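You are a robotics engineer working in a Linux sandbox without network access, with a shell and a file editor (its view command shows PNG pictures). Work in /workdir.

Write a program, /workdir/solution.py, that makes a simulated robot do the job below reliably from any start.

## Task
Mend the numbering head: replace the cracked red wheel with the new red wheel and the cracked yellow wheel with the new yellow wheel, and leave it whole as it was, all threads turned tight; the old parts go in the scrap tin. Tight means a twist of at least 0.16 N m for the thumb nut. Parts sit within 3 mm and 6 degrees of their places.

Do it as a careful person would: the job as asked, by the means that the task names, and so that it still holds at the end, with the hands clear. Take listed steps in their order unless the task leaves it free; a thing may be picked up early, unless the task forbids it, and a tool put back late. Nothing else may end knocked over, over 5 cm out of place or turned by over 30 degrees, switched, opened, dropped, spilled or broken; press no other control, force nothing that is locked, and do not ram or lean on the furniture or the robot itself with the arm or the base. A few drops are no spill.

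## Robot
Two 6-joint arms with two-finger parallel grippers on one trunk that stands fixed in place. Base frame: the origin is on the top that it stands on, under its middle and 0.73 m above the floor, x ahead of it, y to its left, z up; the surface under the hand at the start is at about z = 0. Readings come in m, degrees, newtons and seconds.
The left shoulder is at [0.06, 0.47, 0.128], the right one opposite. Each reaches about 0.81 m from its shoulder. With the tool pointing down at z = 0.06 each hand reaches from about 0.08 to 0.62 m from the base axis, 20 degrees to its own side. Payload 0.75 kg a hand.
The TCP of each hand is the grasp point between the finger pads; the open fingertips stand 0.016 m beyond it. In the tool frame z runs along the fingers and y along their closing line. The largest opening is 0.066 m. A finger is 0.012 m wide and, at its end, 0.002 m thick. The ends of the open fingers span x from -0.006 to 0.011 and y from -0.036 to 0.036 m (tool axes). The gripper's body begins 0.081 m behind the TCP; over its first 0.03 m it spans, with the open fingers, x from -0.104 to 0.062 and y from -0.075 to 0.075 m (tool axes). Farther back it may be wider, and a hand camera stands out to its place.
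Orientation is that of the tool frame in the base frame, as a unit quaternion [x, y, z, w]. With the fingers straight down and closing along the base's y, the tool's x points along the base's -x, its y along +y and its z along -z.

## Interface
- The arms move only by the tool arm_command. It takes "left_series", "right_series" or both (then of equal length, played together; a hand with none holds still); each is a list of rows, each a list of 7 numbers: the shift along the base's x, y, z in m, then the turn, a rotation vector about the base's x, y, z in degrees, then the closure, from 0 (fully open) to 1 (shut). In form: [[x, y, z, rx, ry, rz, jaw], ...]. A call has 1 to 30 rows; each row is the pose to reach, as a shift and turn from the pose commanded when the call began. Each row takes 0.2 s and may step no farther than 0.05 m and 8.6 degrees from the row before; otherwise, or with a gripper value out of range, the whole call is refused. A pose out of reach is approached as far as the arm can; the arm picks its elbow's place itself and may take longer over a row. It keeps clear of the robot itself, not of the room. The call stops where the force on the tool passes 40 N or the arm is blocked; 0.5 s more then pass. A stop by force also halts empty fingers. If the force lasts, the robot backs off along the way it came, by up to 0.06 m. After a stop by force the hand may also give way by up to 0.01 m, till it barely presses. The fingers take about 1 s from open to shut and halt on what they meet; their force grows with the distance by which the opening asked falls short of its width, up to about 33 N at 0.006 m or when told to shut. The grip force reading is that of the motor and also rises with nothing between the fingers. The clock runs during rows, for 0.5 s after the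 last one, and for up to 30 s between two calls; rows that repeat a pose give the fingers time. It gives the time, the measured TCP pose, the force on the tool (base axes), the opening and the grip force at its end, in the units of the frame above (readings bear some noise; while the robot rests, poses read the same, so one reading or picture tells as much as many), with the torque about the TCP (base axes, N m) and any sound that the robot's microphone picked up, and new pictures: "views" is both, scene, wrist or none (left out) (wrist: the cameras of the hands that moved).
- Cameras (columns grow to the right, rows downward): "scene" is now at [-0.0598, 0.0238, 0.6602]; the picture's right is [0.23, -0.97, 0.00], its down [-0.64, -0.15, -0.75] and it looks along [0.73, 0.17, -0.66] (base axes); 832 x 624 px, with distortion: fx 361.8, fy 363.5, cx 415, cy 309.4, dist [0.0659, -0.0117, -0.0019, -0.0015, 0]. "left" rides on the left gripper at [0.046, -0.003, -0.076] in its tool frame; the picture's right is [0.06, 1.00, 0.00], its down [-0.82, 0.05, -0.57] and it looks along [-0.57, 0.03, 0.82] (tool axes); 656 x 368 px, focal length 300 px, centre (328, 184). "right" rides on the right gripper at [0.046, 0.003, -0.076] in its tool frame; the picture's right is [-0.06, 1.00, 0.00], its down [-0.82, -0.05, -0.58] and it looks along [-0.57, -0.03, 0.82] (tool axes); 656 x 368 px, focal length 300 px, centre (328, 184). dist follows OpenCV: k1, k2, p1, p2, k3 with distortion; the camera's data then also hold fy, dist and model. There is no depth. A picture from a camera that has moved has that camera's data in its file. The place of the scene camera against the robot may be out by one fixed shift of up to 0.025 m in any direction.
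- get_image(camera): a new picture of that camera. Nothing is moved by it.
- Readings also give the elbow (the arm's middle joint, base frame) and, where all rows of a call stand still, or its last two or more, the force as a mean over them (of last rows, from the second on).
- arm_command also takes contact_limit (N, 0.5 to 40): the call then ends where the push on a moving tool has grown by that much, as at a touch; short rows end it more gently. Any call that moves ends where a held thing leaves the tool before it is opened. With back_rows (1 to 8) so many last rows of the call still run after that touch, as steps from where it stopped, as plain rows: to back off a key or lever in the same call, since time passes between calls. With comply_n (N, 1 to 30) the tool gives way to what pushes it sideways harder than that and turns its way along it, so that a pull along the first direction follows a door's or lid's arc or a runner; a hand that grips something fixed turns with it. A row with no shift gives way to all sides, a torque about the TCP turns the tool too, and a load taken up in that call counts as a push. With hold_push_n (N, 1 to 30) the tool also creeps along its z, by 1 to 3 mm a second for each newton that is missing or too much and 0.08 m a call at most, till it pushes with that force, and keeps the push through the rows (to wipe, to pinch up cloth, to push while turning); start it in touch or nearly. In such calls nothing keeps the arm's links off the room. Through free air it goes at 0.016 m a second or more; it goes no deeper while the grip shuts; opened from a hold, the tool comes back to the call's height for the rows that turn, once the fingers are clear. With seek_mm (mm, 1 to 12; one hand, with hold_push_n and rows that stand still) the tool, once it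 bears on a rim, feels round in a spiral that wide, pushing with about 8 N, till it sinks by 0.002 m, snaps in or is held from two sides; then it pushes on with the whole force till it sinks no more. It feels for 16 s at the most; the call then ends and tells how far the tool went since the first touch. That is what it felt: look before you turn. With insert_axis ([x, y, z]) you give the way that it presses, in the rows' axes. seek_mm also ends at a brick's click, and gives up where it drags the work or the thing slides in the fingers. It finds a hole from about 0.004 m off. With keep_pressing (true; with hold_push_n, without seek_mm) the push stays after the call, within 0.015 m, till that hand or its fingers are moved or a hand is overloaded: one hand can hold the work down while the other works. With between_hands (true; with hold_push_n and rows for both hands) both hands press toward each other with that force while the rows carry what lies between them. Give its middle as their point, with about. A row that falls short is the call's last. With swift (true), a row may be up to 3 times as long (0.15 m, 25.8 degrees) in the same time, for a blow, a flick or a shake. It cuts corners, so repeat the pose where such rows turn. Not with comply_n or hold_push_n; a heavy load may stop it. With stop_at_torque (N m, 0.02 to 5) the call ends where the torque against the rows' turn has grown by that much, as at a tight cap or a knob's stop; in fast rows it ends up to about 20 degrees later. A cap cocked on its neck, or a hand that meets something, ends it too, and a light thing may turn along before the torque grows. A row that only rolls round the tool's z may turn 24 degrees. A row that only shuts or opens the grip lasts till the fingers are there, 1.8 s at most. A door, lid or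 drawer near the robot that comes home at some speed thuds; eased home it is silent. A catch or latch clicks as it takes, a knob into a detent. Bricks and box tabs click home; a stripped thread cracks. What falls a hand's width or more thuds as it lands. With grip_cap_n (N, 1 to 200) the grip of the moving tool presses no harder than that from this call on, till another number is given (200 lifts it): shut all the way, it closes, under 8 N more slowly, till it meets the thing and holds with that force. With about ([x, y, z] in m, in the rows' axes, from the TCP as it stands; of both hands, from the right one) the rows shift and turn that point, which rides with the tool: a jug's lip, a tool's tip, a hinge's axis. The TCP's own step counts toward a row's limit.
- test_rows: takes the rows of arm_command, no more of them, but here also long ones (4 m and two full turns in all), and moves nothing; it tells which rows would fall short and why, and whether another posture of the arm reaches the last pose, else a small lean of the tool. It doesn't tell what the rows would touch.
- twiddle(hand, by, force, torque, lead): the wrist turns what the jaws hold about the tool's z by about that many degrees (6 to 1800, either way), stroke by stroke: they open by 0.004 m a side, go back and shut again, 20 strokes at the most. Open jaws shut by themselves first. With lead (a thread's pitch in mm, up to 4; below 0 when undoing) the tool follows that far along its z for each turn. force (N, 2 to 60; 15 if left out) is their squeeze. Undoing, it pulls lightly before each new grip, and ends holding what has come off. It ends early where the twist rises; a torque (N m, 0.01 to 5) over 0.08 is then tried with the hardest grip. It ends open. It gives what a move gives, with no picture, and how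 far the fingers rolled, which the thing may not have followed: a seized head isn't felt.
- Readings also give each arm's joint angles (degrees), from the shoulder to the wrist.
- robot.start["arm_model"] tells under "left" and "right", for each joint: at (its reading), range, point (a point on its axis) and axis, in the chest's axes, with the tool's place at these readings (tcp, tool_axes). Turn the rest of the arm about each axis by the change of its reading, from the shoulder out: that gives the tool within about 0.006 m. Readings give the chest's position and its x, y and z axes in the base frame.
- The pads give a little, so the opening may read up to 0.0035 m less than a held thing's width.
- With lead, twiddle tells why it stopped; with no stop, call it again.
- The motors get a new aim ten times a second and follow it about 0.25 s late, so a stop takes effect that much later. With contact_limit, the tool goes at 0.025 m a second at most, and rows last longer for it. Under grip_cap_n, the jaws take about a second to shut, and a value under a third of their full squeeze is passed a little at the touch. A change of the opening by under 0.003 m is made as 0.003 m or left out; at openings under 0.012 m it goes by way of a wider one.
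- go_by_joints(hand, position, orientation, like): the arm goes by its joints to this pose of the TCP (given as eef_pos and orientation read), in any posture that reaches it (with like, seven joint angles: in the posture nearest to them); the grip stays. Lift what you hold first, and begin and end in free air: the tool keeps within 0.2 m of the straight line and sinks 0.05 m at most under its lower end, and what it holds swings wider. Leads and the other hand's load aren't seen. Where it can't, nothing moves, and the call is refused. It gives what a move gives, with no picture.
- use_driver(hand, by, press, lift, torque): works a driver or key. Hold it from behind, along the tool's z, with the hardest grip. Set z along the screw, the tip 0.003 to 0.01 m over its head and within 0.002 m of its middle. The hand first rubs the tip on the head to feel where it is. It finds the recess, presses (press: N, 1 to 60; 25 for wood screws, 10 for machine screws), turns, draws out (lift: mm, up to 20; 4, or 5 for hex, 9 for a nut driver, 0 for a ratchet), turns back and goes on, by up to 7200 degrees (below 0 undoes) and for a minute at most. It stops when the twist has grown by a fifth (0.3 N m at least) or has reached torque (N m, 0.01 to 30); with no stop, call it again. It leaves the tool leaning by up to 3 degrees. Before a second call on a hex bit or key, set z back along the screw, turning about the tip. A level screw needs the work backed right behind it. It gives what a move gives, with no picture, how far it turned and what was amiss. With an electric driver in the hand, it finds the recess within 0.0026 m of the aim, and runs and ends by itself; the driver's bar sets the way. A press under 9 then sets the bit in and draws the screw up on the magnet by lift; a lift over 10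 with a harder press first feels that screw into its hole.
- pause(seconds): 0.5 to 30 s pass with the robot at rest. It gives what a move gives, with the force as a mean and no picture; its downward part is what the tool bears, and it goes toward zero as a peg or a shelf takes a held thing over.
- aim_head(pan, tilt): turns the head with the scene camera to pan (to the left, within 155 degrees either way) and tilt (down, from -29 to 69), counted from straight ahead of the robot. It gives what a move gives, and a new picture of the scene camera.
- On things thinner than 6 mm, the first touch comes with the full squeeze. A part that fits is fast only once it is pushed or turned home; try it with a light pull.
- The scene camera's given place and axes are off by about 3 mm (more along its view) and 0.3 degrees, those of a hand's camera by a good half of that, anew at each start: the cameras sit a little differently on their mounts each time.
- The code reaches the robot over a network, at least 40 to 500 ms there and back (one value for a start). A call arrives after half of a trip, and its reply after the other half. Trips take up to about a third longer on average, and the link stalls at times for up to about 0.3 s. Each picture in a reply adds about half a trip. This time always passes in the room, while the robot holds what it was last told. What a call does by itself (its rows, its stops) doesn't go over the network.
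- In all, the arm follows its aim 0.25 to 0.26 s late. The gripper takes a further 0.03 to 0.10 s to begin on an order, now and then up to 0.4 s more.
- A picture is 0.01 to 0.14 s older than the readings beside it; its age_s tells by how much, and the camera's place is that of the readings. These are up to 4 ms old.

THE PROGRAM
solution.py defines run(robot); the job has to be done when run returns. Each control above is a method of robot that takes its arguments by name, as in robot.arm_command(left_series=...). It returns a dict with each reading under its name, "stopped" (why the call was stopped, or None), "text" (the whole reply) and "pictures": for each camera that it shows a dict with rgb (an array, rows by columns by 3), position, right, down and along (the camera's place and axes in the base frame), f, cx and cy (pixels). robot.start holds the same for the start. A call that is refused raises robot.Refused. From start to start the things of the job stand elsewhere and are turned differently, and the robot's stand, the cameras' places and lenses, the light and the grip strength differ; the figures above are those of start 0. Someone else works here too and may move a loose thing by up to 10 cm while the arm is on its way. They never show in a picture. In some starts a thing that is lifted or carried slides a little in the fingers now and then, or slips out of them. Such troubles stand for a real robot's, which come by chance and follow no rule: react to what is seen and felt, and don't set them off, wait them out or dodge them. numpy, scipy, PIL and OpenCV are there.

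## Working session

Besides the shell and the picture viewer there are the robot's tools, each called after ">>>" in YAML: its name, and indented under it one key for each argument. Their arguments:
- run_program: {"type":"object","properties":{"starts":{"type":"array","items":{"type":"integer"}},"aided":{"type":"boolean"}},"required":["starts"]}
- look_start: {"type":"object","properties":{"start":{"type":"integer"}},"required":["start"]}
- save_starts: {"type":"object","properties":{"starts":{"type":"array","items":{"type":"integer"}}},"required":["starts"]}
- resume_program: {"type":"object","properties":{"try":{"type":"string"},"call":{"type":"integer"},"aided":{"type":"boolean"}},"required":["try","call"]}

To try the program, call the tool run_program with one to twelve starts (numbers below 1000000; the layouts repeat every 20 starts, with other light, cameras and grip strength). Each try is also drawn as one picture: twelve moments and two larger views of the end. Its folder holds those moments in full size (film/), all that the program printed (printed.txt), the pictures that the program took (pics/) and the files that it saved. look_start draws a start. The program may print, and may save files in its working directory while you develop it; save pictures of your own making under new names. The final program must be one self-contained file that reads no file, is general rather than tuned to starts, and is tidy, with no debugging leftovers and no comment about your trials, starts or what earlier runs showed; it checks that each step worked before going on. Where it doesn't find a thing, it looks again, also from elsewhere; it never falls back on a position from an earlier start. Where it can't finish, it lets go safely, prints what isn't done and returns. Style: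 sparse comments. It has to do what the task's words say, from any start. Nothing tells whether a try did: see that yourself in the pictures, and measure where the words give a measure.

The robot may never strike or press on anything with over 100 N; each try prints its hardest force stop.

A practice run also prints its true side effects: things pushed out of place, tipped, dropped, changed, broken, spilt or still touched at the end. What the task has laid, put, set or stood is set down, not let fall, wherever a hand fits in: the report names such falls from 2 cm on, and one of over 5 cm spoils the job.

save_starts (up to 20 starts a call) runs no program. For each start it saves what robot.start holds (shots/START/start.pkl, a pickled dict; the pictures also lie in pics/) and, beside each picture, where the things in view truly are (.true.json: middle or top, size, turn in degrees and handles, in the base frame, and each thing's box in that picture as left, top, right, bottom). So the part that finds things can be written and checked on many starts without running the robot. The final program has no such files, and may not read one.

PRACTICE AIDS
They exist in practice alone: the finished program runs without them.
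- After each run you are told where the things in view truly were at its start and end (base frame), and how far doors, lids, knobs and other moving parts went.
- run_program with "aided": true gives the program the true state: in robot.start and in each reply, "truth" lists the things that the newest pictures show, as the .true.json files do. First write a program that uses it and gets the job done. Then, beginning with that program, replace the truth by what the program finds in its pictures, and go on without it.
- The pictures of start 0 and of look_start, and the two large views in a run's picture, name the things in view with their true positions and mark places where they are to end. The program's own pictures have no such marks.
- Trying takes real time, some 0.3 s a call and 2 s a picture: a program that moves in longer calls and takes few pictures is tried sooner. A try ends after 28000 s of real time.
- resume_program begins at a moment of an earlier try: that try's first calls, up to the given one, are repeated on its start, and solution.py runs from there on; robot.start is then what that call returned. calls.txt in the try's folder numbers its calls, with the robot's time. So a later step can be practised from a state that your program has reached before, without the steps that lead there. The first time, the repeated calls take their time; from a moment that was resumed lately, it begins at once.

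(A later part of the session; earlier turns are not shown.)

>>> run_program:
  starts: [166,168,169,170,171,172,173,174,175,176,177,178]

```text
start 166: the program ran to its end; ended at 666 s after 534 calls; force stops 0; side effects: none; picture: runs/054_start166/film.png
truly, at the start (base frame, m): white wheel middle [0.354, 0.194, 0.042], turned -91.0 degrees; red wheel middle [0.365, 0.329, 0.014], turned 49.0 degrees; blue wheel middle [0.354, 0.194, 0.068], turned -91.0 degrees; yellow wheel middle [0.358, 0.442, 0.014], turned 65.0 degrees; end plate middle [0.354, 0.187, 0.093], turned -91.0 degrees; thumb nut middle [0.354, 0.194, 0.106], turned -91.0 degrees; cracked red wheel middle [0.354, 0.194, 0.055], turned -91.0 degrees; cracked yellow wheel middle [0.354, 0.194, 0.081], turned -91.0 degrees; scrap tin top [0.406, -0.006, 0.011], turned -91.0 degrees; scrap tin middle [0.406, -0.006, 0.017], turned -91.0 degrees; service block middle [0.354, 0.194, 0.058], turned -91.0 degrees; grey baize board middle [0.354, 0.194, 0.001], turned -91.0 degrees; sleeve heat sealer bar middle [0.617, 0.415, 0.091], turned to -0.0 degrees (shut 0.0, open 24.0); library seal press lever middle [0.311, 0.65, 0.128], turned to -0.0 degrees (shut 0.0, open 26.0); leaflet middle [0.62, 0.068, 0.118], turned -85.0 degrees; sleeve heat sealer middle [0.606, 0.415, 0.033], turned -91.0 degrees
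truly, at the end (base frame, m): white wheel middle [0.349, 0.193, 0.042], turned -96.0 degrees; red wheel middle [0.35, 0.193, 0.055], turned -92.0 degrees; blue wheel middle [0.349, 0.193, 0.068], turned -96.0 degrees; yellow wheel middle [0.35, 0.193, 0.081], turned -96.0 degrees; end plate middle [0.349, 0.185, 0.093], turned -95.0 degrees; thumb nut middle [0.35, 0.193, 0.106], turned -86.0 degrees; cracked red wheel middle [0.408, 0.022, 0.017], turned -73.0 degrees; cracked yellow wheel middle [0.405, -0.029, 0.017], turned 144.0 degrees; scrap tin top [0.406, -0.006, 0.011], turned -91.0 degrees; numbering press knob middle [0.313, -0.5, 0.07], turned to -0.0 degrees (shut 0.0, open 18.0); library seal press lever middle [0.311, 0.65, 0.128], turned to -0.0 degrees (shut 0.0, open 26.0); numbering press middle [0.316, -0.5, 0.038], turned -91.0 degrees; library seal press seal die middle [0.338, 0.65, 0.054], slid to -0.0 (shut 0.0, open 0.016); library seal press middle [0.338, 0.65, 0.045], turned -91.0 degrees; postage printer print key middle [0.582, -0.295, 0.125], slid to -0.0 (shut 0.0, open 0.003); service block middle [0.35, 0.193, 0.058], turned -95.0 degrees
truly, parts that move: sleeve heat sealer bar turns from 0 (shut) to 24 (open) degrees: -0 at the start, -0 to -0 on the way, -0 at the end; library seal press lever turns from 0 (shut) to 26 (open) degrees: -0 at the start, -0 to -0 on the way, -0 at the end; library seal press seal die slides from 0 (shut) to 16 (open) mm: -0 at the start, -0 to -0 on the way, -0 at the end; numbering press knob turns from 0 (shut) to 18 (open) degrees: -0 at the start, -0 to -0 on the way, -0 at the end; postage printer print key slides from 0 (shut) to 3 (open) mm: -0 at the start, -0 to -0 on the way, -0 at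 the end

start 168: the program ran to its end; ended at 814 s after 597 calls; force stops 0; side effects: none; picture: runs/054_start168/film.png
truly, at the start (base frame, m): white wheel middle [0.319, 0.208, 0.046], turned -92.0 degrees; red wheel middle [0.424, 0.326, 0.017], turned -106.0 degrees; blue wheel middle [0.319, 0.208, 0.074], turned -92.0 degrees; yellow wheel middle [0.438, 0.455, 0.017], turned 58.0 degrees; end plate middle [0.318, 0.2, 0.1], turned -92.0 degrees; thumb nut middle [0.319, 0.208, 0.113], turned -92.0 degrees; cracked red wheel middle [0.319, 0.208, 0.06], turned -92.0 degrees; cracked yellow wheel middle [0.319, 0.208, 0.088], turned -92.0 degrees; scrap tin top [0.362, -0.002, 0.013], turned -92.0 degrees; postcard bundle middle [0.562, -0.513, 0.053], turned -111.0 degrees; numbering press middle [0.264, -0.486, 0.041], turned -92.0 degrees; postcard bundle middle [0.551, -0.502, 0.031], turned -85.0 degrees; postage printer print key middle [0.535, -0.286, 0.128], slid to -0.0 (shut 0.0, open 0.003); postcard bundle middle [0.556, -0.507, 0.009], turned -102.0 degrees; postage printer middle [0.548, -0.287, 0.061], turned -92.0 degrees; sleeve heat sealer bar middle [0.587, 0.422, 0.094], turned to -0.0 degrees (shut 0.0, open 24.0)
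truly, at the end (base frame, m): white wheel middle [0.315, 0.206, 0.046], turned -96.0 degrees; red wheel middle [0.315, 0.205, 0.06], turned -98.0 degrees; blue wheel middle [0.315, 0.206, 0.074], turned -97.0 degrees; yellow wheel middle [0.314, 0.206, 0.088], turned -97.0 degrees; end plate middle [0.313, 0.197, 0.1], turned -97.0 degrees; thumb nut middle [0.315, 0.206, 0.113], turned 77.0 degrees; cracked red wheel middle [0.364, 0.026, 0.02], turned -74.0 degrees; cracked yellow wheel middle [0.361, -0.026, 0.02], turned -74.0 degrees; scrap tin top [0.362, -0.003, 0.013], turned -92.0 degrees; numbering press knob middle [0.261, -0.486, 0.073], turned to -0.0 degrees (shut 0.0, open 18.0); numbering press middle [0.264, -0.486, 0.041], turned -92.0 degrees; library seal press seal die middle [0.313, 0.663, 0.057], slid to -0.0 (shut 0.0, open 0.016); library seal press middle [0.313, 0.663, 0.048], turned -92.0 degrees; postage printer print key middle [0.535, -0.286, 0.128], slid to -0.0 (shut 0.0, open 0.003); sleeve heat sealer bar middle [0.587, 0.422, 0.094], turned to -0.0 degrees (shut 0.0, open 24.0); postcard bundle middle [0.562, -0.513, 0.053], turned -111.0 degrees
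truly, parts that move: postage printer print key slides from 0 (shut) to 3 (open) mm: -0 at the start, -0 to -0 on the way, -0 at the end; sleeve heat sealer bar turns from 0 (shut) to 24 (open) degrees: -0 at the start, -0 to -0 on the way, -0 at the end; library seal press lever turns from 0 (shut) to 26 (open) degrees: -0 at the start, -0 to -0 on the way, -0 at the end; library seal press seal die slides from 0 (shut) to 16 (open) mm: -0 at the start, -0 to -0 on the way, -0 at the end; numbering press knob turns from 0 (shut) to 18 (open) degrees: -0 at the start, -0 to -0 on the way, -0 at the end; coin counting bank lid turns from 0 (shut) to 100 (open) degrees: -0 at the start, -0 to -0 on the way, -0 at the end; coin counting bank zero key slides from 0 (shut) to 3 (open) mm: -0 at the start, -0 to -0 on the way, -0 at the end

start 169: the program ran to its end; ended at 865 s after 683 calls; force stops 0; side effects: none; picture: runs/054_start169/film.png
truly, at the start (base frame, m): white wheel middle [0.321, 0.125, 0.039], turned -87.0 degrees; red wheel middle [0.27, 0.317, 0.009], turned 49.0 degrees; blue wheel middle [0.321, 0.125, 0.067], turned -87.0 degrees; yellow wheel middle [0.373, 0.459, 0.009], turned -100.0 degrees; end plate middle [0.322, 0.117, 0.092], turned -87.0 degrees; thumb nut middle [0.321, 0.125, 0.106], turned -87.0 degrees; cracked red wheel middle [0.321, 0.125, 0.053], turned -87.0 degrees; cracked yellow wheel middle [0.321, 0.125, 0.08], turned -87.0 degrees; scrap tin top [0.384, -0.071, 0.006], turned -87.0 degrees; scrap tin middle [0.384, -0.071, 0.012], turned -87.0 degrees; service block middle [0.321, 0.125, 0.056], turned -87.0 degrees; leaflet middle [0.592, -0.022, 0.129], turned -87.0 degrees; grey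 baize board middle [0.321, 0.125, -0.004], turned -87.0 degrees; sleeve heat sealer bar middle [0.567, 0.365, 0.087], turned to -0.0 degrees (shut 0.0, open 24.0); sleeve heat sealer middle [0.556, 0.364, 0.029], turned -87.0 degrees; library seal press lever middle [0.244, 0.577, 0.123], turned to -0.0 degrees (shut 0.0, open 26.0)
truly, at the end (base frame, m): white wheel middle [0.321, 0.125, 0.039], turned -87.0 degrees; red wheel middle [0.32, 0.126, 0.053], turned -88.0 degrees; blue wheel middle [0.321, 0.126, 0.067], turned -88.0 degrees; yellow wheel middle [0.321, 0.126, 0.08], turned -88.0 degrees; end plate middle [0.321, 0.118, 0.092], turned -87.0 degrees; thumb nut middle [0.321, 0.125, 0.106], turned 113.0 degrees; cracked red wheel middle [0.379, -0.057, 0.013], turned -106.0 degrees; cracked yellow wheel middle [0.386, -0.103, 0.013], turned 147.0 degrees; scrap tin top [0.384, -0.071, 0.006], turned -87.0 degrees; library seal press lever middle [0.244, 0.577, 0.123], turned to -0.0 degrees (shut 0.0, open 26.0); numbering press knob middle [0.331, -0.57, 0.066], turned to -0.0 degrees (shut 0.0, open 18.0); library seal press seal die middle [0.271, 0.578, 0.049], slid to -0.0 (shut 0.0, open 0.016); library seal press middle [0.271, 0.578, 0.041], turned -87.0 degrees; numbering press middle [0.334, -0.57, 0.034], turned -87.0 degrees; coin counting bank zero key middle [0.479, 0.645, 0.071], slid to -0.0 (shut 0.0, open 0.003); sleeve heat sealer bar middle [0.567, 0.365, 0.087], turned to -0.0 degrees (shut 0.0, open 24.0)
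truly, parts that move: sleeve heat sealer bar turns from 0 (shut) to 24 (open) degrees: -0 at the start, -0 to -0 on the way, -0 at the end; library seal press lever turns from 0 (shut) to 26 (open) degrees: -0 at the start, -0 to -0 on the way, -0 at the end; library seal press seal die slides from 0 (shut) to 16 (open) mm: -0 at the start, -0 to -0 on the way, -0 at the end; coin counting bank zero key slides from 0 (shut) to 3 (open) mm: -0 at the start, -0 to -0 on the way, -0 at the end; hole punch lever turns from 0 (shut) to 20 (open) degrees: -0 at the start, -0 to -0 on the way, -0 at the end; postage printer print key slides from 0 (shut) to 3 (open) mm: -0 at the start, -0 to -0 on the way, -0 at the end; numbering press knob turns from 0 (shut) to 18 (open) degrees: -0 at the start, -0 to -0 on the way, -0 at the end

start 170: the program ran to its end; ended at 997 s after 674 calls; force stops 0; side effects: none; picture: runs/054_start170/film.png
truly, at the start (base frame, m): white wheel middle [0.307, 0.072, 0.041], turned -87.0 degrees; red wheel middle [0.327, 0.188, 0.012], turned -106.0 degrees; blue wheel middle [0.307, 0.072, 0.067], turned -87.0 degrees; yellow wheel middle [0.345, 0.4, 0.012], turned -107.0 degrees; end plate middle [0.307, 0.064, 0.091], turned -87.0 degrees; thumb nut middle [0.307, 0.072, 0.104], turned -87.0 degrees; cracked red wheel middle [0.307, 0.072, 0.054], turned -87.0 degrees; cracked yellow wheel middle [0.307, 0.072, 0.08], turned -87.0 degrees; scrap tin top [0.371, -0.134, 0.01], turned -87.0 degrees; library seal press lever middle [0.239, 0.534, 0.127], turned to -0.0 degrees (shut 0.0, open 26.0); library seal press seal die middle [0.266, 0.534, 0.053], slid to -0.0 (shut 0.0, open 0.016); postage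 printer print key middle [0.565, -0.401, 0.124], slid to -0.0 (shut 0.0, open 0.003); library seal press middle [0.266, 0.534, 0.044], turned -90.0 degrees; numbering press knob middle [0.309, -0.624, 0.069], turned to -0.0 degrees (shut 0.0, open 18.0); coin counting bank zero key middle [0.47, 0.59, 0.074], slid to -0.0 (shut 0.0, open 0.003); postage printer middle [0.578, -0.401, 0.057], turned -87.0 degrees
truly, at the end (base frame, m): white wheel middle [0.306, 0.072, 0.041], turned -88.0 degrees; red wheel middle [0.306, 0.072, 0.054], turned -88.0 degrees; blue wheel middle [0.306, 0.072, 0.067], turned -88.0 degrees; yellow wheel middle [0.306, 0.072, 0.08], turned -88.0 degrees; end plate middle [0.306, 0.065, 0.091], turned -90.0 degrees; thumb nut middle [0.306, 0.072, 0.104], turned 38.0 degrees; cracked red wheel middle [0.37, -0.104, 0.017], turned -177.0 degrees; cracked yellow wheel middle [0.373, -0.164, 0.017], turned -141.0 degrees; scrap tin top [0.371, -0.134, 0.01], turned -87.0 degrees; library seal press lever middle [0.239, 0.534, 0.127], turned to -0.0 degrees (shut 0.0, open 26.0); library seal press seal die middle [0.266, 0.534, 0.053], slid to -0.0 (shut 0.0, open 0.016); numbering press knob middle [0.309, -0.624, 0.069], turned to -0.0 degrees (shut 0.0, open 18.0); library seal press middle [0.266, 0.534, 0.044], turned -90.0 degrees; coin counting bank zero key middle [0.47, 0.59, 0.074], slid to -0.0 (shut 0.0, open 0.003); numbering press middle [0.313, -0.623, 0.037], turned -87.0 degrees; postage printer print key middle [0.565, -0.401, 0.124], slid to -0.0 (shut 0.0, open 0.003)
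truly, parts that move: library seal press lever turns from 0 (shut) to 26 (open) degrees: -0 at the start, -0 to -0 on the way, -0 at the end; library seal press seal die slides from 0 (shut) to 16 (open) mm: -0 at the start, -0 to -0 on the way, -0 at the end; postage printer print key slides from 0 (shut) to 3 (open) mm: -0 at the start, -0 to -0 on the way, -0 at the end; numbering press knob turns from 0 (shut) to 18 (open) degrees: -0 at the start, -0 to -0 on the way, -0 at the end; coin counting bank zero key slides from 0 (shut) to 3 (open) mm: -0 at the start, -0 to -0 on the way, -0 at the end; hole punch lever turns from 0 (shut) to 20 (open) degrees: -0 at the start, -0 to -0 on the way, -0 at the end; sleeve heat sealer bar turns from 0 (shut) to 24 (open) degrees: -0 at the start, -0 to -0 on the way, -0 at the end

start 171: the program ran to its end; ended at 1061 s after 687 calls; force stops 0; side effects: none; picture: runs/054_start171/film.png
truly, at the start (base frame, m): white wheel middle [0.333, 0.077, 0.047], turned -94.0 degrees; red wheel middle [0.445, 0.157, 0.018], turned -36.0 degrees; blue wheel middle [0.333, 0.077, 0.074], turned -94.0 degrees; yellow wheel middle [0.473, 0.354, 0.018], turned 32.0 degrees; end plate middle [0.332, 0.069, 0.099], turned -94.0 degrees; thumb nut middle [0.333, 0.077, 0.113], turned -94.0 degrees; cracked red wheel middle [0.333, 0.077, 0.061], turned -94.0 degrees; cracked yellow wheel middle [0.333, 0.077, 0.088], turned -94.0 degrees; scrap tin top [0.37, -0.127, 0.015], turned -94.0 degrees; scrap tin middle [0.37, -0.127, 0.023], turned -94.0 degrees; service block middle [0.333, 0.077, 0.063], turned -94.0 degrees; grey baize board middle [0.333, 0.077, 0.005], turned -94.0 degrees; leaflet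 middle [0.577, -0.091, 0.138], turned -94.0 degrees; sleeve heat sealer bar middle [0.608, 0.283, 0.096], turned to -0.0 degrees (shut 0.0, open 24.0); library seal press lever middle [0.315, 0.534, 0.132], turned to -0.0 degrees (shut 0.0, open 26.0); picture postcard middle [0.714, -0.136, 0.308], turned -94.0 degrees
truly, at the end (base frame, m): white wheel middle [0.333, 0.076, 0.047], turned -93.0 degrees; red wheel middle [0.334, 0.076, 0.061], turned -94.0 degrees; blue wheel middle [0.334, 0.076, 0.074], turned -94.0 degrees; yellow wheel middle [0.334, 0.076, 0.088], turned -94.0 degrees; end plate middle [0.333, 0.068, 0.099], turned -95.0 degrees; thumb nut middle [0.334, 0.076, 0.113], turned 55.0 degrees; cracked red wheel middle [0.381, -0.097, 0.022], turned -149.0 degrees; cracked yellow wheel middle [0.375, -0.145, 0.022], turned -149.0 degrees; scrap tin top [0.374, -0.127, 0.015], turned -94.0 degrees; library seal press lever middle [0.315, 0.534, 0.132], turned to -0.0 degrees (shut 0.0, open 26.0); library seal press seal die middle [0.342, 0.532, 0.059], slid to -0.0 (shut 0.0, open 0.016); numbering press knob middle [0.253, -0.614, 0.075], turned to -0.0 degrees (shut 0.0, open 18.0); library seal press middle [0.342, 0.532, 0.05], turned -94.0 degrees; postage printer print key middle [0.533, -0.424, 0.13], slid to -0.0 (shut 0.0, open 0.003); numbering press middle [0.256, -0.614, 0.043], turned -94.0 degrees; hole punch lever middle [0.333, 0.724, 0.075], turned to -0.0 degrees (shut 0.0, open 20.0)
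truly, parts that move: sleeve heat sealer bar turns from 0 (shut) to 24 (open) degrees: -0 at the start, -0 to -0 on the way, -0 at the end; library seal press lever turns from 0 (shut) to 26 (open) degrees: -0 at the start, -0 to -0 on the way, -0 at the end; library seal press seal die slides from 0 (shut) to 16 (open) mm: -0 at the start, -0 to -0 on the way, -0 at the end; numbering press knob turns from 0 (shut) to 18 (open) degrees: -0 at the start, -0 to -0 on the way, -0 at the end; postage printer print key slides from 0 (shut) to 3 (open) mm: -0 at the start, -0 to -0 on the way, -0 at the end; hole punch lever turns from 0 (shut) to 20 (open) degrees: -0 at the start, -0 to -0 on the way, -0 at the end; coin counting bank zero key slides from 0 (shut) to 3 (open) mm: -0 at the start, -0 to -0 on the way, -0 at the end

start 172: the program ran to its end; ended at 858 s after 646 calls; force stops 0; side effects: none; picture: runs/054_start172/film.png
truly, at the start (base frame, m): white wheel middle [0.336, 0.127, 0.046], turned -92.0 degrees; red wheel middle [0.364, 0.254, 0.016], turned -92.0 degrees; blue wheel middle [0.336, 0.127, 0.074], turned -92.0 degrees; yellow wheel middle [0.368, 0.46, 0.013], turned -14.0 degrees; end plate middle [0.336, 0.119, 0.1], turned -92.0 degrees; thumb nut middle [0.336, 0.127, 0.113], turned -92.0 degrees; cracked red wheel middle [0.336, 0.127, 0.06], turned -92.0 degrees; cracked yellow wheel middle [0.336, 0.127, 0.088], turned -92.0 degrees; scrap tin top [0.382, -0.071, 0.014], turned -92.0 degrees; scrap tin middle [0.382, -0.071, 0.021], turned -92.0 degrees; service block middle [0.336, 0.127, 0.063], turned -92.0 degrees; leaflet middle [0.584, -0.034, 0.134], turned -92.0 degrees; grey baize board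 middle [0.336, 0.127, 0.003], turned -92.0 degrees; postage printer print key middle [0.551, -0.368, 0.128], slid to -0.0 (shut 0.0, open 0.003); sleeve heat sealer bar middle [0.605, 0.34, 0.094], turned to -0.0 degrees (shut 0.0, open 24.0); picture postcard middle [0.723, -0.075, 0.306], turned -92.0 degrees
truly, at the end (base frame, m): white wheel middle [0.336, 0.126, 0.046], turned -93.0 degrees; red wheel middle [0.336, 0.126, 0.06], turned -93.0 degrees; blue wheel middle [0.337, 0.126, 0.074], turned -94.0 degrees; yellow wheel middle [0.336, 0.126, 0.088], turned -94.0 degrees; end plate middle [0.336, 0.118, 0.1], turned -93.0 degrees; thumb nut middle [0.336, 0.126, 0.113], turned 121.0 degrees; cracked red wheel middle [0.388, -0.038, 0.021], turned -74.0 degrees; cracked yellow wheel middle [0.38, -0.094, 0.021], turned 34.0 degrees; scrap tin top [0.383, -0.072, 0.014], turned -93.0 degrees; library seal press lever middle [0.305, 0.584, 0.13], turned to -0.0 degrees (shut 0.0, open 26.0); numbering press knob middle [0.276, -0.566, 0.073], turned to -0.0 degrees (shut 0.0, open 18.0); library seal press seal die middle [0.332, 0.583, 0.056], slid to -0.0 (shut 0.0, open 0.016); numbering press middle [0.279, -0.566, 0.041], turned -92.0 degrees; library seal press middle [0.332, 0.583, 0.048], turned -92.0 degrees; postage printer print key middle [0.551, -0.368, 0.128], slid to -0.0 (shut 0.0, open 0.003); coin counting bank zero key middle [0.545, 0.628, 0.078], slid to -0.0 (shut 0.0, open 0.003)
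truly, parts that move: postage printer print key slides from 0 (shut) to 3 (open) mm: -0 at the start, -0 to -0 on the way, -0 at the end; sleeve heat sealer bar turns from 0 (shut) to 24 (open) degrees: -0 at the start, -0 to -0 on the way, -0 at the end; library seal press lever turns from 0 (shut) to 26 (open) degrees: -0 at the start, -0 to -0 on the way, -0 at the end; library seal press seal die slides from 0 (shut) to 16 (open) mm: -0 at the start, -0 to -0 on the way, -0 at the end; coin counting bank zero key slides from 0 (shut) to 3 (open) mm: -0 at the start, -0 to -0 on the way, -0 at the end; hole punch lever turns from 0 (shut) to 20 (open) degrees: -0 at the start, -0 to -0 on the way, -0 at the end; numbering press knob turns from 0 (shut) to 18 (open) degrees: -0 at the start, -0 to -0 on the way, -0 at the end

start 173: the program ran to its end; ended at 743 s after 567 calls; force stops 0; side effects: none; picture: runs/054_start173/film.png
truly, at the start (base frame, m): white wheel middle [0.317, 0.157, 0.042], turned -88.0 degrees; red wheel middle [0.393, 0.311, 0.014], turned -150.0 degrees; blue wheel middle [0.317, 0.157, 0.069], turned -88.0 degrees; yellow wheel middle [0.357, 0.49, 0.011], turned 141.0 degrees; end plate middle [0.317, 0.15, 0.093], turned -88.0 degrees; thumb nut middle [0.317, 0.157, 0.106], turned -88.0 degrees; cracked red wheel middle [0.317, 0.157, 0.055], turned -88.0 degrees; cracked yellow wheel middle [0.317, 0.157, 0.082], turned -88.0 degrees; scrap tin top [0.376, -0.035, 0.011], turned -88.0 degrees; scrap tin middle [0.376, -0.035, 0.018], turned -88.0 degrees; service block middle [0.317, 0.157, 0.058], turned -88.0 degrees; grey baize board middle [0.317, 0.157, 0.002], turned -88.0 degrees; leaflet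 middle [0.563, 0.024, 0.121], turned -88.0 degrees; sleeve heat sealer bar middle [0.568, 0.392, 0.093], turned to -0.0 degrees (shut 0.0, open 24.0); sleeve heat sealer middle [0.557, 0.392, 0.034], turned -88.0 degrees; library seal press lever middle [0.249, 0.61, 0.129], turned to -0.0 degrees (shut 0.0, open 26.0)
truly, at the end (base frame, m): white wheel middle [0.314, 0.157, 0.042], turned -91.0 degrees; red wheel middle [0.314, 0.157, 0.055], turned -91.0 degrees; blue wheel middle [0.314, 0.157, 0.069], turned -91.0 degrees; yellow wheel middle [0.315, 0.157, 0.082], turned -91.0 degrees; end plate middle [0.315, 0.149, 0.093], turned -91.0 degrees; thumb nut middle [0.314, 0.157, 0.106], turned -171.0 degrees; cracked red wheel middle [0.376, -0.005, 0.018], turned -70.0 degrees; cracked yellow wheel middle [0.38, -0.061, 0.018], turned 111.0 degrees; scrap tin top [0.376, -0.035, 0.011], turned -88.0 degrees; library seal press lever middle [0.249, 0.61, 0.129], turned to -0.0 degrees (shut 0.0, open 26.0); numbering press knob middle [0.314, -0.538, 0.071], turned to -0.0 degrees (shut 0.0, open 18.0); library seal press seal die middle [0.276, 0.611, 0.055], slid to -0.0 (shut 0.0, open 0.016); numbering press middle [0.317, -0.538, 0.039], turned -88.0 degrees; library seal press middle [0.276, 0.611, 0.046], turned -88.0 degrees; sleeve heat sealer bar middle [0.568, 0.392, 0.093], turned to -0.0 degrees (shut 0.0, open 24.0); postage printer print key middle [0.572, -0.318, 0.126], slid to -0.0 (shut 0.0, open 0.003)
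truly, parts that move: sleeve heat sealer bar turns from 0 (shut) to 24 (open) degrees: -0 at the start, -0 to -0 on the way, -0 at the end; library seal press lever turns from 0 (shut) to 26 (open) degrees: -0 at the start, -0 to -0 on the way, -0 at the end; library seal press seal die slides from 0 (shut) to 16 (open) mm: -0 at the start, -0 to -0 on the way, -0 at the end; coin counting bank zero key slides from 0 (shut) to 3 (open) mm: -0 at the start, -0 to -0 on the way, -0 at the end; postage printer print key slides from 0 (shut) to 3 (open) mm: -0 at the start, -0 to -0 on the way, -0 at the end; numbering press knob turns from 0 (shut) to 18 (open) degrees: -0 at the start, -0 to -0 on the way, -0 at the end

start 174: the program ran to its end; ended at 758 s after 571 calls; force stops 0; side effects: none; picture: runs/054_start174/film.png
truly, at the start (base frame, m): white wheel middle [0.31, 0.087, 0.042], turned -86.0 degrees; red wheel middle [0.3, 0.263, 0.013], turned -105.0 degrees; blue wheel middle [0.31, 0.087, 0.069], turned -86.0 degrees; yellow wheel middle [0.36, 0.373, 0.013], turned 104.0 degrees; end plate middle [0.31, 0.079, 0.093], turned -86.0 degrees; thumb nut middle [0.31, 0.087, 0.106], turned -86.0 degrees; cracked red wheel middle [0.31, 0.087, 0.055], turned -86.0 degrees; cracked yellow wheel middle [0.31, 0.087, 0.082], turned -86.0 degrees; scrap tin top [0.374, -0.112, 0.01], turned -86.0 degrees; numbering press knob middle [0.327, -0.609, 0.069], turned to -0.0 degrees (shut 0.0, open 18.0); postage printer print key middle [0.578, -0.381, 0.125], slid to -0.0 (shut 0.0, open 0.003); sleeve heat sealer bar middle [0.553, 0.329, 0.091], turned to -0.0 degrees (shut 0.0, open 24.0); numbering press middle [0.33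, -0.608, 0.037], turned -86.0 degrees; sleeve heat sealer middle [0.542, 0.328, 0.032], turned -86.0 degrees; postage printer middle [0.59, -0.38, 0.057], turned -86.0 degrees; service block middle [0.31, 0.087, 0.058], turned -86.0 degrees
truly, at the end (base frame, m): white wheel middle [0.31, 0.087, 0.042], turned -84.0 degrees; red wheel middle [0.31, 0.086, 0.055], turned -86.0 degrees; blue wheel middle [0.31, 0.087, 0.069], turned -86.0 degrees; yellow wheel middle [0.31, 0.087, 0.082], turned -86.0 degrees; end plate middle [0.31, 0.079, 0.093], turned -86.0 degrees; thumb nut middle [0.31, 0.087, 0.107], turned -158.0 degrees; cracked red wheel middle [0.379, -0.098, 0.017], turned -104.0 degrees; cracked yellow wheel middle [0.373, -0.145, 0.017], turned -68.0 degrees; scrap tin top [0.374, -0.112, 0.01], turned -86.0 degrees; library seal press lever middle [0.228, 0.537, 0.127], turned to -0.0 degrees (shut 0.0, open 26.0); library seal press seal die middle [0.255, 0.539, 0.053], slid to -0.0 (shut 0.0, open 0.016); numbering press knob middle [0.327, -0.609, 0.069], turned to -0.0 degrees (shut 0.0, open 18.0); library seal press middle [0.255, 0.539, 0.044], turned -86.0 degrees; coin counting bank zero key middle [0.462, 0.608, 0.074], slid to -0.0 (shut 0.0, open 0.003); numbering press middle [0.33, -0.608, 0.037], turned -86.0 degrees; hole punch lever middle [0.22, 0.727, 0.069], turned to -0.0 degrees (shut 0.0, open 20.0)
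truly, parts that move: numbering press knob turns from 0 (shut) to 18 (open) degrees: -0 at the start, -0 to -0 on the way, -0 at the end; postage printer print key slides from 0 (shut) to 3 (open) mm: -0 at the start, -0 to -0 on the way, -0 at the end; sleeve heat sealer bar turns from 0 (shut) to 24 (open) degrees: -0 at the start, -0 to -0 on the way, -0 at the end; library seal press lever turns from 0 (shut) to 26 (open) degrees: -0 at the start, -0 to -0 on the way, -0 at the end; library seal press seal die slides from 0 (shut) to 16 (open) mm: -0 at the start, -0 to -0 on the way, -0 at the end; coin counting bank zero key slides from 0 (shut) to 3 (open) mm: -0 at the start, -0 to -0 on the way, -0 at the end; hole punch lever turns from 0 (shut) to 20 (open) degrees: -0 at the start, -0 to -0 on the way, -0 at the end

start 175: the program ran to its end; ended at 650 s after 545 calls; force stops 0; side effects: none; picture: runs/054_start175/film.png
truly, at the start (base frame, m): white wheel middle [0.317, 0.171, 0.036], turned -89.0 degrees; red wheel middle [0.374, 0.277, 0.008], turned 26.0 degrees; blue wheel middle [0.317, 0.171, 0.063], turned -89.0 degrees; yellow wheel middle [0.437, 0.426, 0.008], turned -167.0 degrees; end plate middle [0.317, 0.163, 0.087], turned -89.0 degrees; thumb nut middle [0.317, 0.171, 0.1], turned -89.0 degrees; cracked red wheel middle [0.317, 0.171, 0.049], turned -89.0 degrees; cracked yellow wheel middle [0.317, 0.171, 0.076], turned -89.0 degrees; scrap tin top [0.371, -0.028, 0.006], turned -89.0 degrees; scrap tin middle [0.371, -0.028, 0.013], turned -89.0 degrees; service block middle [0.317, 0.171, 0.052], turned -89.0 degrees; grey baize board middle [0.317, 0.171, -0.004], turned -89.0 degrees; library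 seal press lever middle [0.26, 0.625, 0.123], turned to -0.0 degrees (shut 0.0, open 26.0); leaflet middle [0.577, 0.035, 0.113], turned -95.0 degrees; sleeve heat sealer bar middle [0.573, 0.399, 0.086], turned to -0.0 degrees (shut 0.0, open 24.0); library seal press seal die middle [0.287, 0.625, 0.049], slid to -0.0 (shut 0.0, open 0.016)
truly, at the end (base frame, m): white wheel middle [0.315, 0.171, 0.036], turned -91.0 degrees; red wheel middle [0.315, 0.171, 0.049], turned -91.0 degrees; blue wheel middle [0.315, 0.171, 0.063], turned -91.0 degrees; yellow wheel middle [0.315, 0.171, 0.076], turned -91.0 degrees; end plate middle [0.315, 0.163, 0.087], turned -91.0 degrees; thumb nut middle [0.315, 0.171, 0.1], turned -134.0 degrees; cracked red wheel middle [0.373, 0.003, 0.012], turned -71.0 degrees; cracked yellow wheel middle [0.373, -0.051, 0.012], turned 144.0 degrees; scrap tin top [0.371, -0.028, 0.006], turned -89.0 degrees; numbering press knob middle [0.296, -0.525, 0.065], turned to -0.0 degrees (shut 0.0, open 18.0); library seal press lever middle [0.26, 0.625, 0.123], turned to -0.0 degrees (shut 0.0, open 26.0); library seal press seal die middle [0.287, 0.625, 0.049], slid to -0.0 (shut 0.0, open 0.016); numbering press middle [0.3, -0.525, 0.033], turned -89.0 degrees; library seal press middle [0.287, 0.625, 0.04], turned -89.0 degrees; postage printer print key middle [0.56, -0.311, 0.12], slid to -0.0 (shut 0.0, open 0.003); sleeve heat sealer bar middle [0.573, 0.399, 0.086], turned to -0.0 degrees (shut 0.0, open 24.0)
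truly, parts that move: library seal press lever turns from 0 (shut) to 26 (open) degrees: -0 at the start, -0 to -0 on the way, -0 at the end; sleeve heat sealer bar turns from 0 (shut) to 24 (open) degrees: -0 at the start, -0 to -0 on the way, -0 at the end; library seal press seal die slides from 0 (shut) to 16 (open) mm: -0 at the start, -0 to -0 on the way, -0 at the end; postage printer print key slides from 0 (shut) to 3 (open) mm: -0 at the start, -0 to -0 on the way, -0 at the end; coin counting bank zero key slides from 0 (shut) to 3 (open) mm: -0 at the start, -0 to -0 on the way, -0 at the end; numbering press knob turns from 0 (shut) to 18 (open) degrees: -0 at the start, -0 to -0 on the way, -0 at the end

start 176: the program ran to its end; ended at 749 s after 609 calls; force stops 0; side effects: none; picture: runs/054_start176/film.png
truly, at the start (base frame, m): white wheel middle [0.357, 0.169, 0.043], turned -97.0 degrees; red wheel middle [0.378, 0.329, 0.015], turned -177.0 degrees; blue wheel middle [0.357, 0.169, 0.07], turned -97.0 degrees; yellow wheel middle [0.395, 0.43, 0.015], turned 136.0 degrees; end plate middle [0.356, 0.161, 0.095], turned -97.0 degrees; thumb nut middle [0.357, 0.169, 0.108], turned -97.0 degrees; cracked red wheel middle [0.357, 0.169, 0.057], turned -97.0 degrees; cracked yellow wheel middle [0.357, 0.169, 0.083], turned -97.0 degrees; scrap tin top [0.387, -0.043, 0.012], turned -97.0 degrees; scrap tin middle [0.387, -0.043, 0.02], turned -97.0 degrees; service block middle [0.357, 0.169, 0.059], turned -97.0 degrees; grey baize board middle [0.357, 0.169, 0.002], turned -97.0 degrees; leaflet middle [0.585, -0.057, 0.122], turned -99.0 degrees; library seal press lever middle [0.361, 0.627, 0.129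], turned to -0.0 degrees (shut 0.0, open 26.0); sleeve heat sealer bar middle [0.642, 0.362, 0.092], turned to -0.0 degrees (shut 0.0, open 24.0); sleeve heat sealer middle [0.631, 0.363, 0.034], turned -97.0 degrees
truly, at the end (base frame, m): white wheel middle [0.352, 0.167, 0.043], turned -102.0 degrees; red wheel middle [0.352, 0.167, 0.057], turned -103.0 degrees; blue wheel middle [0.352, 0.167, 0.07], turned -102.0 degrees; yellow wheel middle [0.353, 0.167, 0.083], turned -102.0 degrees; end plate middle [0.351, 0.16, 0.095], turned -103.0 degrees; thumb nut middle [0.353, 0.167, 0.108], turned -155.0 degrees; cracked red wheel middle [0.389, -0.028, 0.019], turned -79.0 degrees; cracked yellow wheel middle [0.382, -0.081, 0.019], turned 172.0 degrees; scrap tin top [0.387, -0.044, 0.012], turned -97.0 degrees; numbering press knob middle [0.245, -0.517, 0.071], turned to -0.0 degrees (shut 0.0, open 18.0); library seal press lever middle [0.361, 0.627, 0.129], turned to -0.0 degrees (shut 0.0, open 26.0); numbering press middle [0.248, -0.518, 0.039], turned -97.0 degrees; library seal press seal die middle [0.388, 0.624, 0.055], slid to -0.0 (shut 0.0, open 0.016); postage printer print key middle [0.534, -0.341, 0.126], slid to -0.0 (shut 0.0, open 0.003); library seal press middle [0.388, 0.624, 0.046], turned -97.0 degrees; postcard bundle middle [0.543, -0.568, 0.051], turned -116.0 degrees
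truly, parts that move: library seal press lever turns from 0 (shut) to 26 (open) degrees: -0 at the start, -0 to -0 on the way, -0 at the end; sleeve heat sealer bar turns from 0 (shut) to 24 (open) degrees: -0 at the start, -0 to -0 on the way, -0 at the end; library seal press seal die slides from 0 (shut) to 16 (open) mm: -0 at the start, -0 to -0 on the way, -0 at the end; numbering press knob turns from 0 (shut) to 18 (open) degrees: -0 at the start, -0 to -0 on the way, -0 at the end; postage printer print key slides from 0 (shut) to 3 (open) mm: -0 at the start, -0 to -0 on the way, -0 at the end

start 177: the program ran to its end; ended at 792 s after 628 calls; force stops 0; side effects: none; picture: runs/054_start177/film.png
truly, at the start (base frame, m): white wheel middle [0.322, 0.069, 0.041], turned -88.0 degrees; red wheel middle [0.389, 0.271, 0.012], turned 78.0 degrees; blue wheel middle [0.322, 0.069, 0.067], turned -88.0 degrees; yellow wheel middle [0.363, 0.341, 0.012], turned -10.0 degrees; end plate middle [0.322, 0.062, 0.092], turned -88.0 degrees; thumb nut middle [0.322, 0.069, 0.105], turned -88.0 degrees; cracked red wheel middle [0.322, 0.069, 0.054], turned -88.0 degrees; cracked yellow wheel middle [0.322, 0.069, 0.081], turned -88.0 degrees; scrap tin top [0.382, -0.139, 0.009], turned -88.0 degrees; sleeve heat sealer bar middle [0.574, 0.303, 0.089], turned to -0.0 degrees (shut 0.0, open 24.0); postage printer print key middle [0.574, -0.408, 0.123], slid to -0.0 (shut 0.0, open 0.003); numbering press knob middle [0.315, -0.626, 0.068], turned to -0.0 degrees (shut 0.0, open 18.0); sleeve heat sealer middle [0.563, 0.302, 0.031], turned -88.0 degrees; postage printer middle [0.586, -0.407, 0.056], turned -88.0 degrees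; numbering press middle [0.319, -0.626, 0.036], turned -88.0 degrees; sleeve heat sealer plug middle [0.722, 0.208, 0.123], turned -88.0 degrees
truly, at the end (base frame, m): white wheel middle [0.323, 0.069, 0.041], turned -88.0 degrees; red wheel middle [0.323, 0.068, 0.054], turned -86.0 degrees; blue wheel middle [0.323, 0.068, 0.067], turned -88.0 degrees; yellow wheel middle [0.323, 0.068, 0.081], turned -88.0 degrees; end plate middle [0.323, 0.06, 0.092], turned -90.0 degrees; thumb nut middle [0.323, 0.068, 0.105], turned 104.0 degrees; cracked red wheel middle [0.382, -0.124, 0.016], turned -180.0 degrees; cracked yellow wheel middle [0.386, -0.172, 0.016], turned -179.0 degrees; scrap tin top [0.382, -0.139, 0.009], turned -88.0 degrees; library seal press lever middle [0.255, 0.523, 0.126], turned to -0.0 degrees (shut 0.0, open 26.0); library seal press seal die middle [0.282, 0.524, 0.052], slid to -0.0 (shut 0.0, open 0.016); library seal press middle [0.282, 0.524, 0.043], turned -88.0 degrees; numbering press knob middle [0.315, -0.626, 0.068], turned to -0.0 degrees (shut 0.0, open 18.0); coin counting bank zero key middle [0.492, 0.585, 0.073], slid to -0.0 (shut 0.0, open 0.003); hole punch lever middle [0.254, 0.712, 0.068], turned to -0.0 degrees (shut 0.0, open 20.0); numbering press middle [0.319, -0.626, 0.036], turned -88.0 degrees
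truly, parts that move: sleeve heat sealer bar turns from 0 (shut) to 24 (open) degrees: -0 at the start, -0 to -0 on the way, -0 at the end; postage printer print key slides from 0 (shut) to 3 (open) mm: -0 at the start, -0 to -0 on the way, -0 at the end; numbering press knob turns from 0 (shut) to 18 (open) degrees: -0 at the start, -0 to -0 on the way, -0 at the end; library seal press lever turns from 0 (shut) to 26 (open) degrees: -0 at the start, -0 to -0 on the way, -0 at the end; library seal press seal die slides from 0 (shut) to 16 (open) mm: -0 at the start, -0 to -0 on the way, -0 at the end; coin counting bank zero key slides from 0 (shut) to 3 (open) mm: -0 at the start, -0 to -0 on the way, -0 at the end; hole punch lever turns from 0 (shut) to 20 (open) degrees: -0 at the start, -0 to -0 on the way, -0 at the end

start 178: the program ran to its end; ended at 946 s after 666 calls; force stops 0; side effects: none; picture: runs/054_start178/film.png
truly, at the start (base frame, m): white wheel middle [0.305, 0.015, 0.046], turned -87.0 degrees; red wheel middle [0.378, 0.2, 0.017], turned 35.0 degrees; blue wheel middle [0.305, 0.015, 0.073], turned -87.0 degrees; yellow wheel middle [0.396, 0.33, 0.017], turned 26.0 degrees; end plate middle [0.306, 0.008, 0.098], turned -87.0 degrees; thumb nut middle [0.305, 0.015, 0.111], turned -87.0 degrees; cracked red wheel middle [0.305, 0.015, 0.06], turned -87.0 degrees; cracked yellow wheel middle [0.305, 0.015, 0.087], turned -87.0 degrees; scrap tin top [0.369, -0.185, 0.014], turned -87.0 degrees; postage printer print key middle [0.568, -0.456, 0.129], slid to -0.0 (shut 0.0, open 0.003); service block middle [0.305, 0.015, 0.063], turned -87.0 degrees; grey baize board middle [0.305, 0.015, 0.005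], turned -87.0 degrees; postage printer middle [0.58, -0.455, 0.062], turned -87.0 degrees; numbering press knob middle [0.313, -0.68, 0.074], turned to -0.0 degrees (shut 0.0, open 18.0); sleeve heat sealer bar middle [0.552, 0.254, 0.096], turned to -0.0 degrees (shut 0.0, open 24.0); numbering press middle [0.317, -0.68, 0.042], turned -87.0 degrees
truly, at the end (base frame, m): white wheel middle [0.306, 0.015, 0.046], turned -87.0 degrees; red wheel middle [0.306, 0.015, 0.06], turned -87.0 degrees; blue wheel middle [0.306, 0.015, 0.073], turned -87.0 degrees; yellow wheel middle [0.306, 0.015, 0.087], turned -86.0 degrees; end plate middle [0.306, 0.007, 0.098], turned -87.0 degrees; thumb nut middle [0.306, 0.015, 0.111], turned 131.0 degrees; cracked red wheel middle [0.371, -0.168, 0.021], turned -177.0 degrees; cracked yellow wheel middle [0.372, -0.214, 0.021], turned 146.0 degrees; scrap tin top [0.369, -0.186, 0.014], turned -87.0 degrees; library seal press lever middle [0.23, 0.467, 0.132], turned to -0.0 degrees (shut 0.0, open 26.0); library seal press seal die middle [0.257, 0.468, 0.058], slid to -0.0 (shut 0.0, open 0.016); library seal press middle [0.257, 0.468, 0.049], turned -87.0 degrees; coin counting bank zero key middle [0.464, 0.535, 0.079], slid to -0.0 (shut 0.0, open 0.003); hole punch lever middle [0.224, 0.657, 0.074], turned to -0.0 degrees (shut 0.0, open 20.0); numbering press knob middle [0.313, -0.68, 0.074], turned to -0.0 degrees (shut 0.0, open 18.0); postage printer print key middle [0.568, -0.456, 0.129], slid to -0.0 (shut 0.0, open 0.003)
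truly, parts that move: postage printer print key slides from 0 (shut) to 3 (open) mm: -0 at the start, -0 to -0 on the way, -0 at the end; numbering press knob turns from 0 (shut) to 18 (open) degrees: -0 at the start, -0 to -0 on the way, -0 at the end; sleeve heat sealer bar turns from 0 (shut) to 24 (open) degrees: -0 at the start, -0 to -0 on the way, -0 at the end; library seal press lever turns from 0 (shut) to 26 (open) degrees: -0 at the start, -0 to -0 on the way, -0 at the end; library seal press seal die slides from 0 (shut) to 16 (open) mm: -0 at the start, -0 to -0 on the way, -0 at the end; coin counting bank zero key slides from 0 (shut) to 3 (open) mm: -0 at the start, -0 to -0 on the way, -0 at the end; hole punch lever turns from 0 (shut) to 20 (open) degrees: -0 at the start, -0 to -0 on the way, -0 at the end; coin counting bank lid turns from 0 (shut) to 100 (open) degrees: -0 at the start, -0 to -0 on the way, -0 at the end
```

```bash
cd /workdir && cmp solution.py dev/final_054.py && echo same; wc -l solution.py; ls -d runs/054_start*; for f in runs/054_start*/printed.txt; do echo "$f: $(wc -c < $f)"; cat $f; done; grep -n "open(\|truth\|pickle\|imwrite" solution.py; grep -n "#" solution.py | head -50
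```

```text
same
1705 solution.py
runs/054_start166
runs/054_start168
runs/054_start169
runs/054_start170
runs/054_start171
runs/054_start172
runs/054_start173
runs/054_start174
runs/054_start175
runs/054_start176
runs/054_start177
runs/054_start178
runs/054_start166/printed.txt: 0
runs/054_start168/printed.txt: 0
runs/054_start169/printed.txt: 0
runs/054_start170/printed.txt: 0
runs/054_start171/printed.txt: 0
runs/054_start172/printed.txt: 0
runs/054_start173/printed.txt: 0
runs/054_start174/printed.txt: 0
runs/054_start175/printed.txt: 0
runs/054_start176/printed.txt: 0
runs/054_start177/printed.txt: 0
runs/054_start178/printed.txt: 0
20:# Poses are 4 x 4 matrices, angles are in degrees.
137:# The head's design in mm, z along the shaft and x toward the guide pin. Its scale is measured.
527:# Hue, its spread and the least saturation, all against the baize.
540:        # Width between the pads, the fingertips' height and place, points on the top face, grips, symmetry.
930:    # Moving about
983:    # Looking
1179:    # Taking and putting down
1399:    # The steps of the job
```

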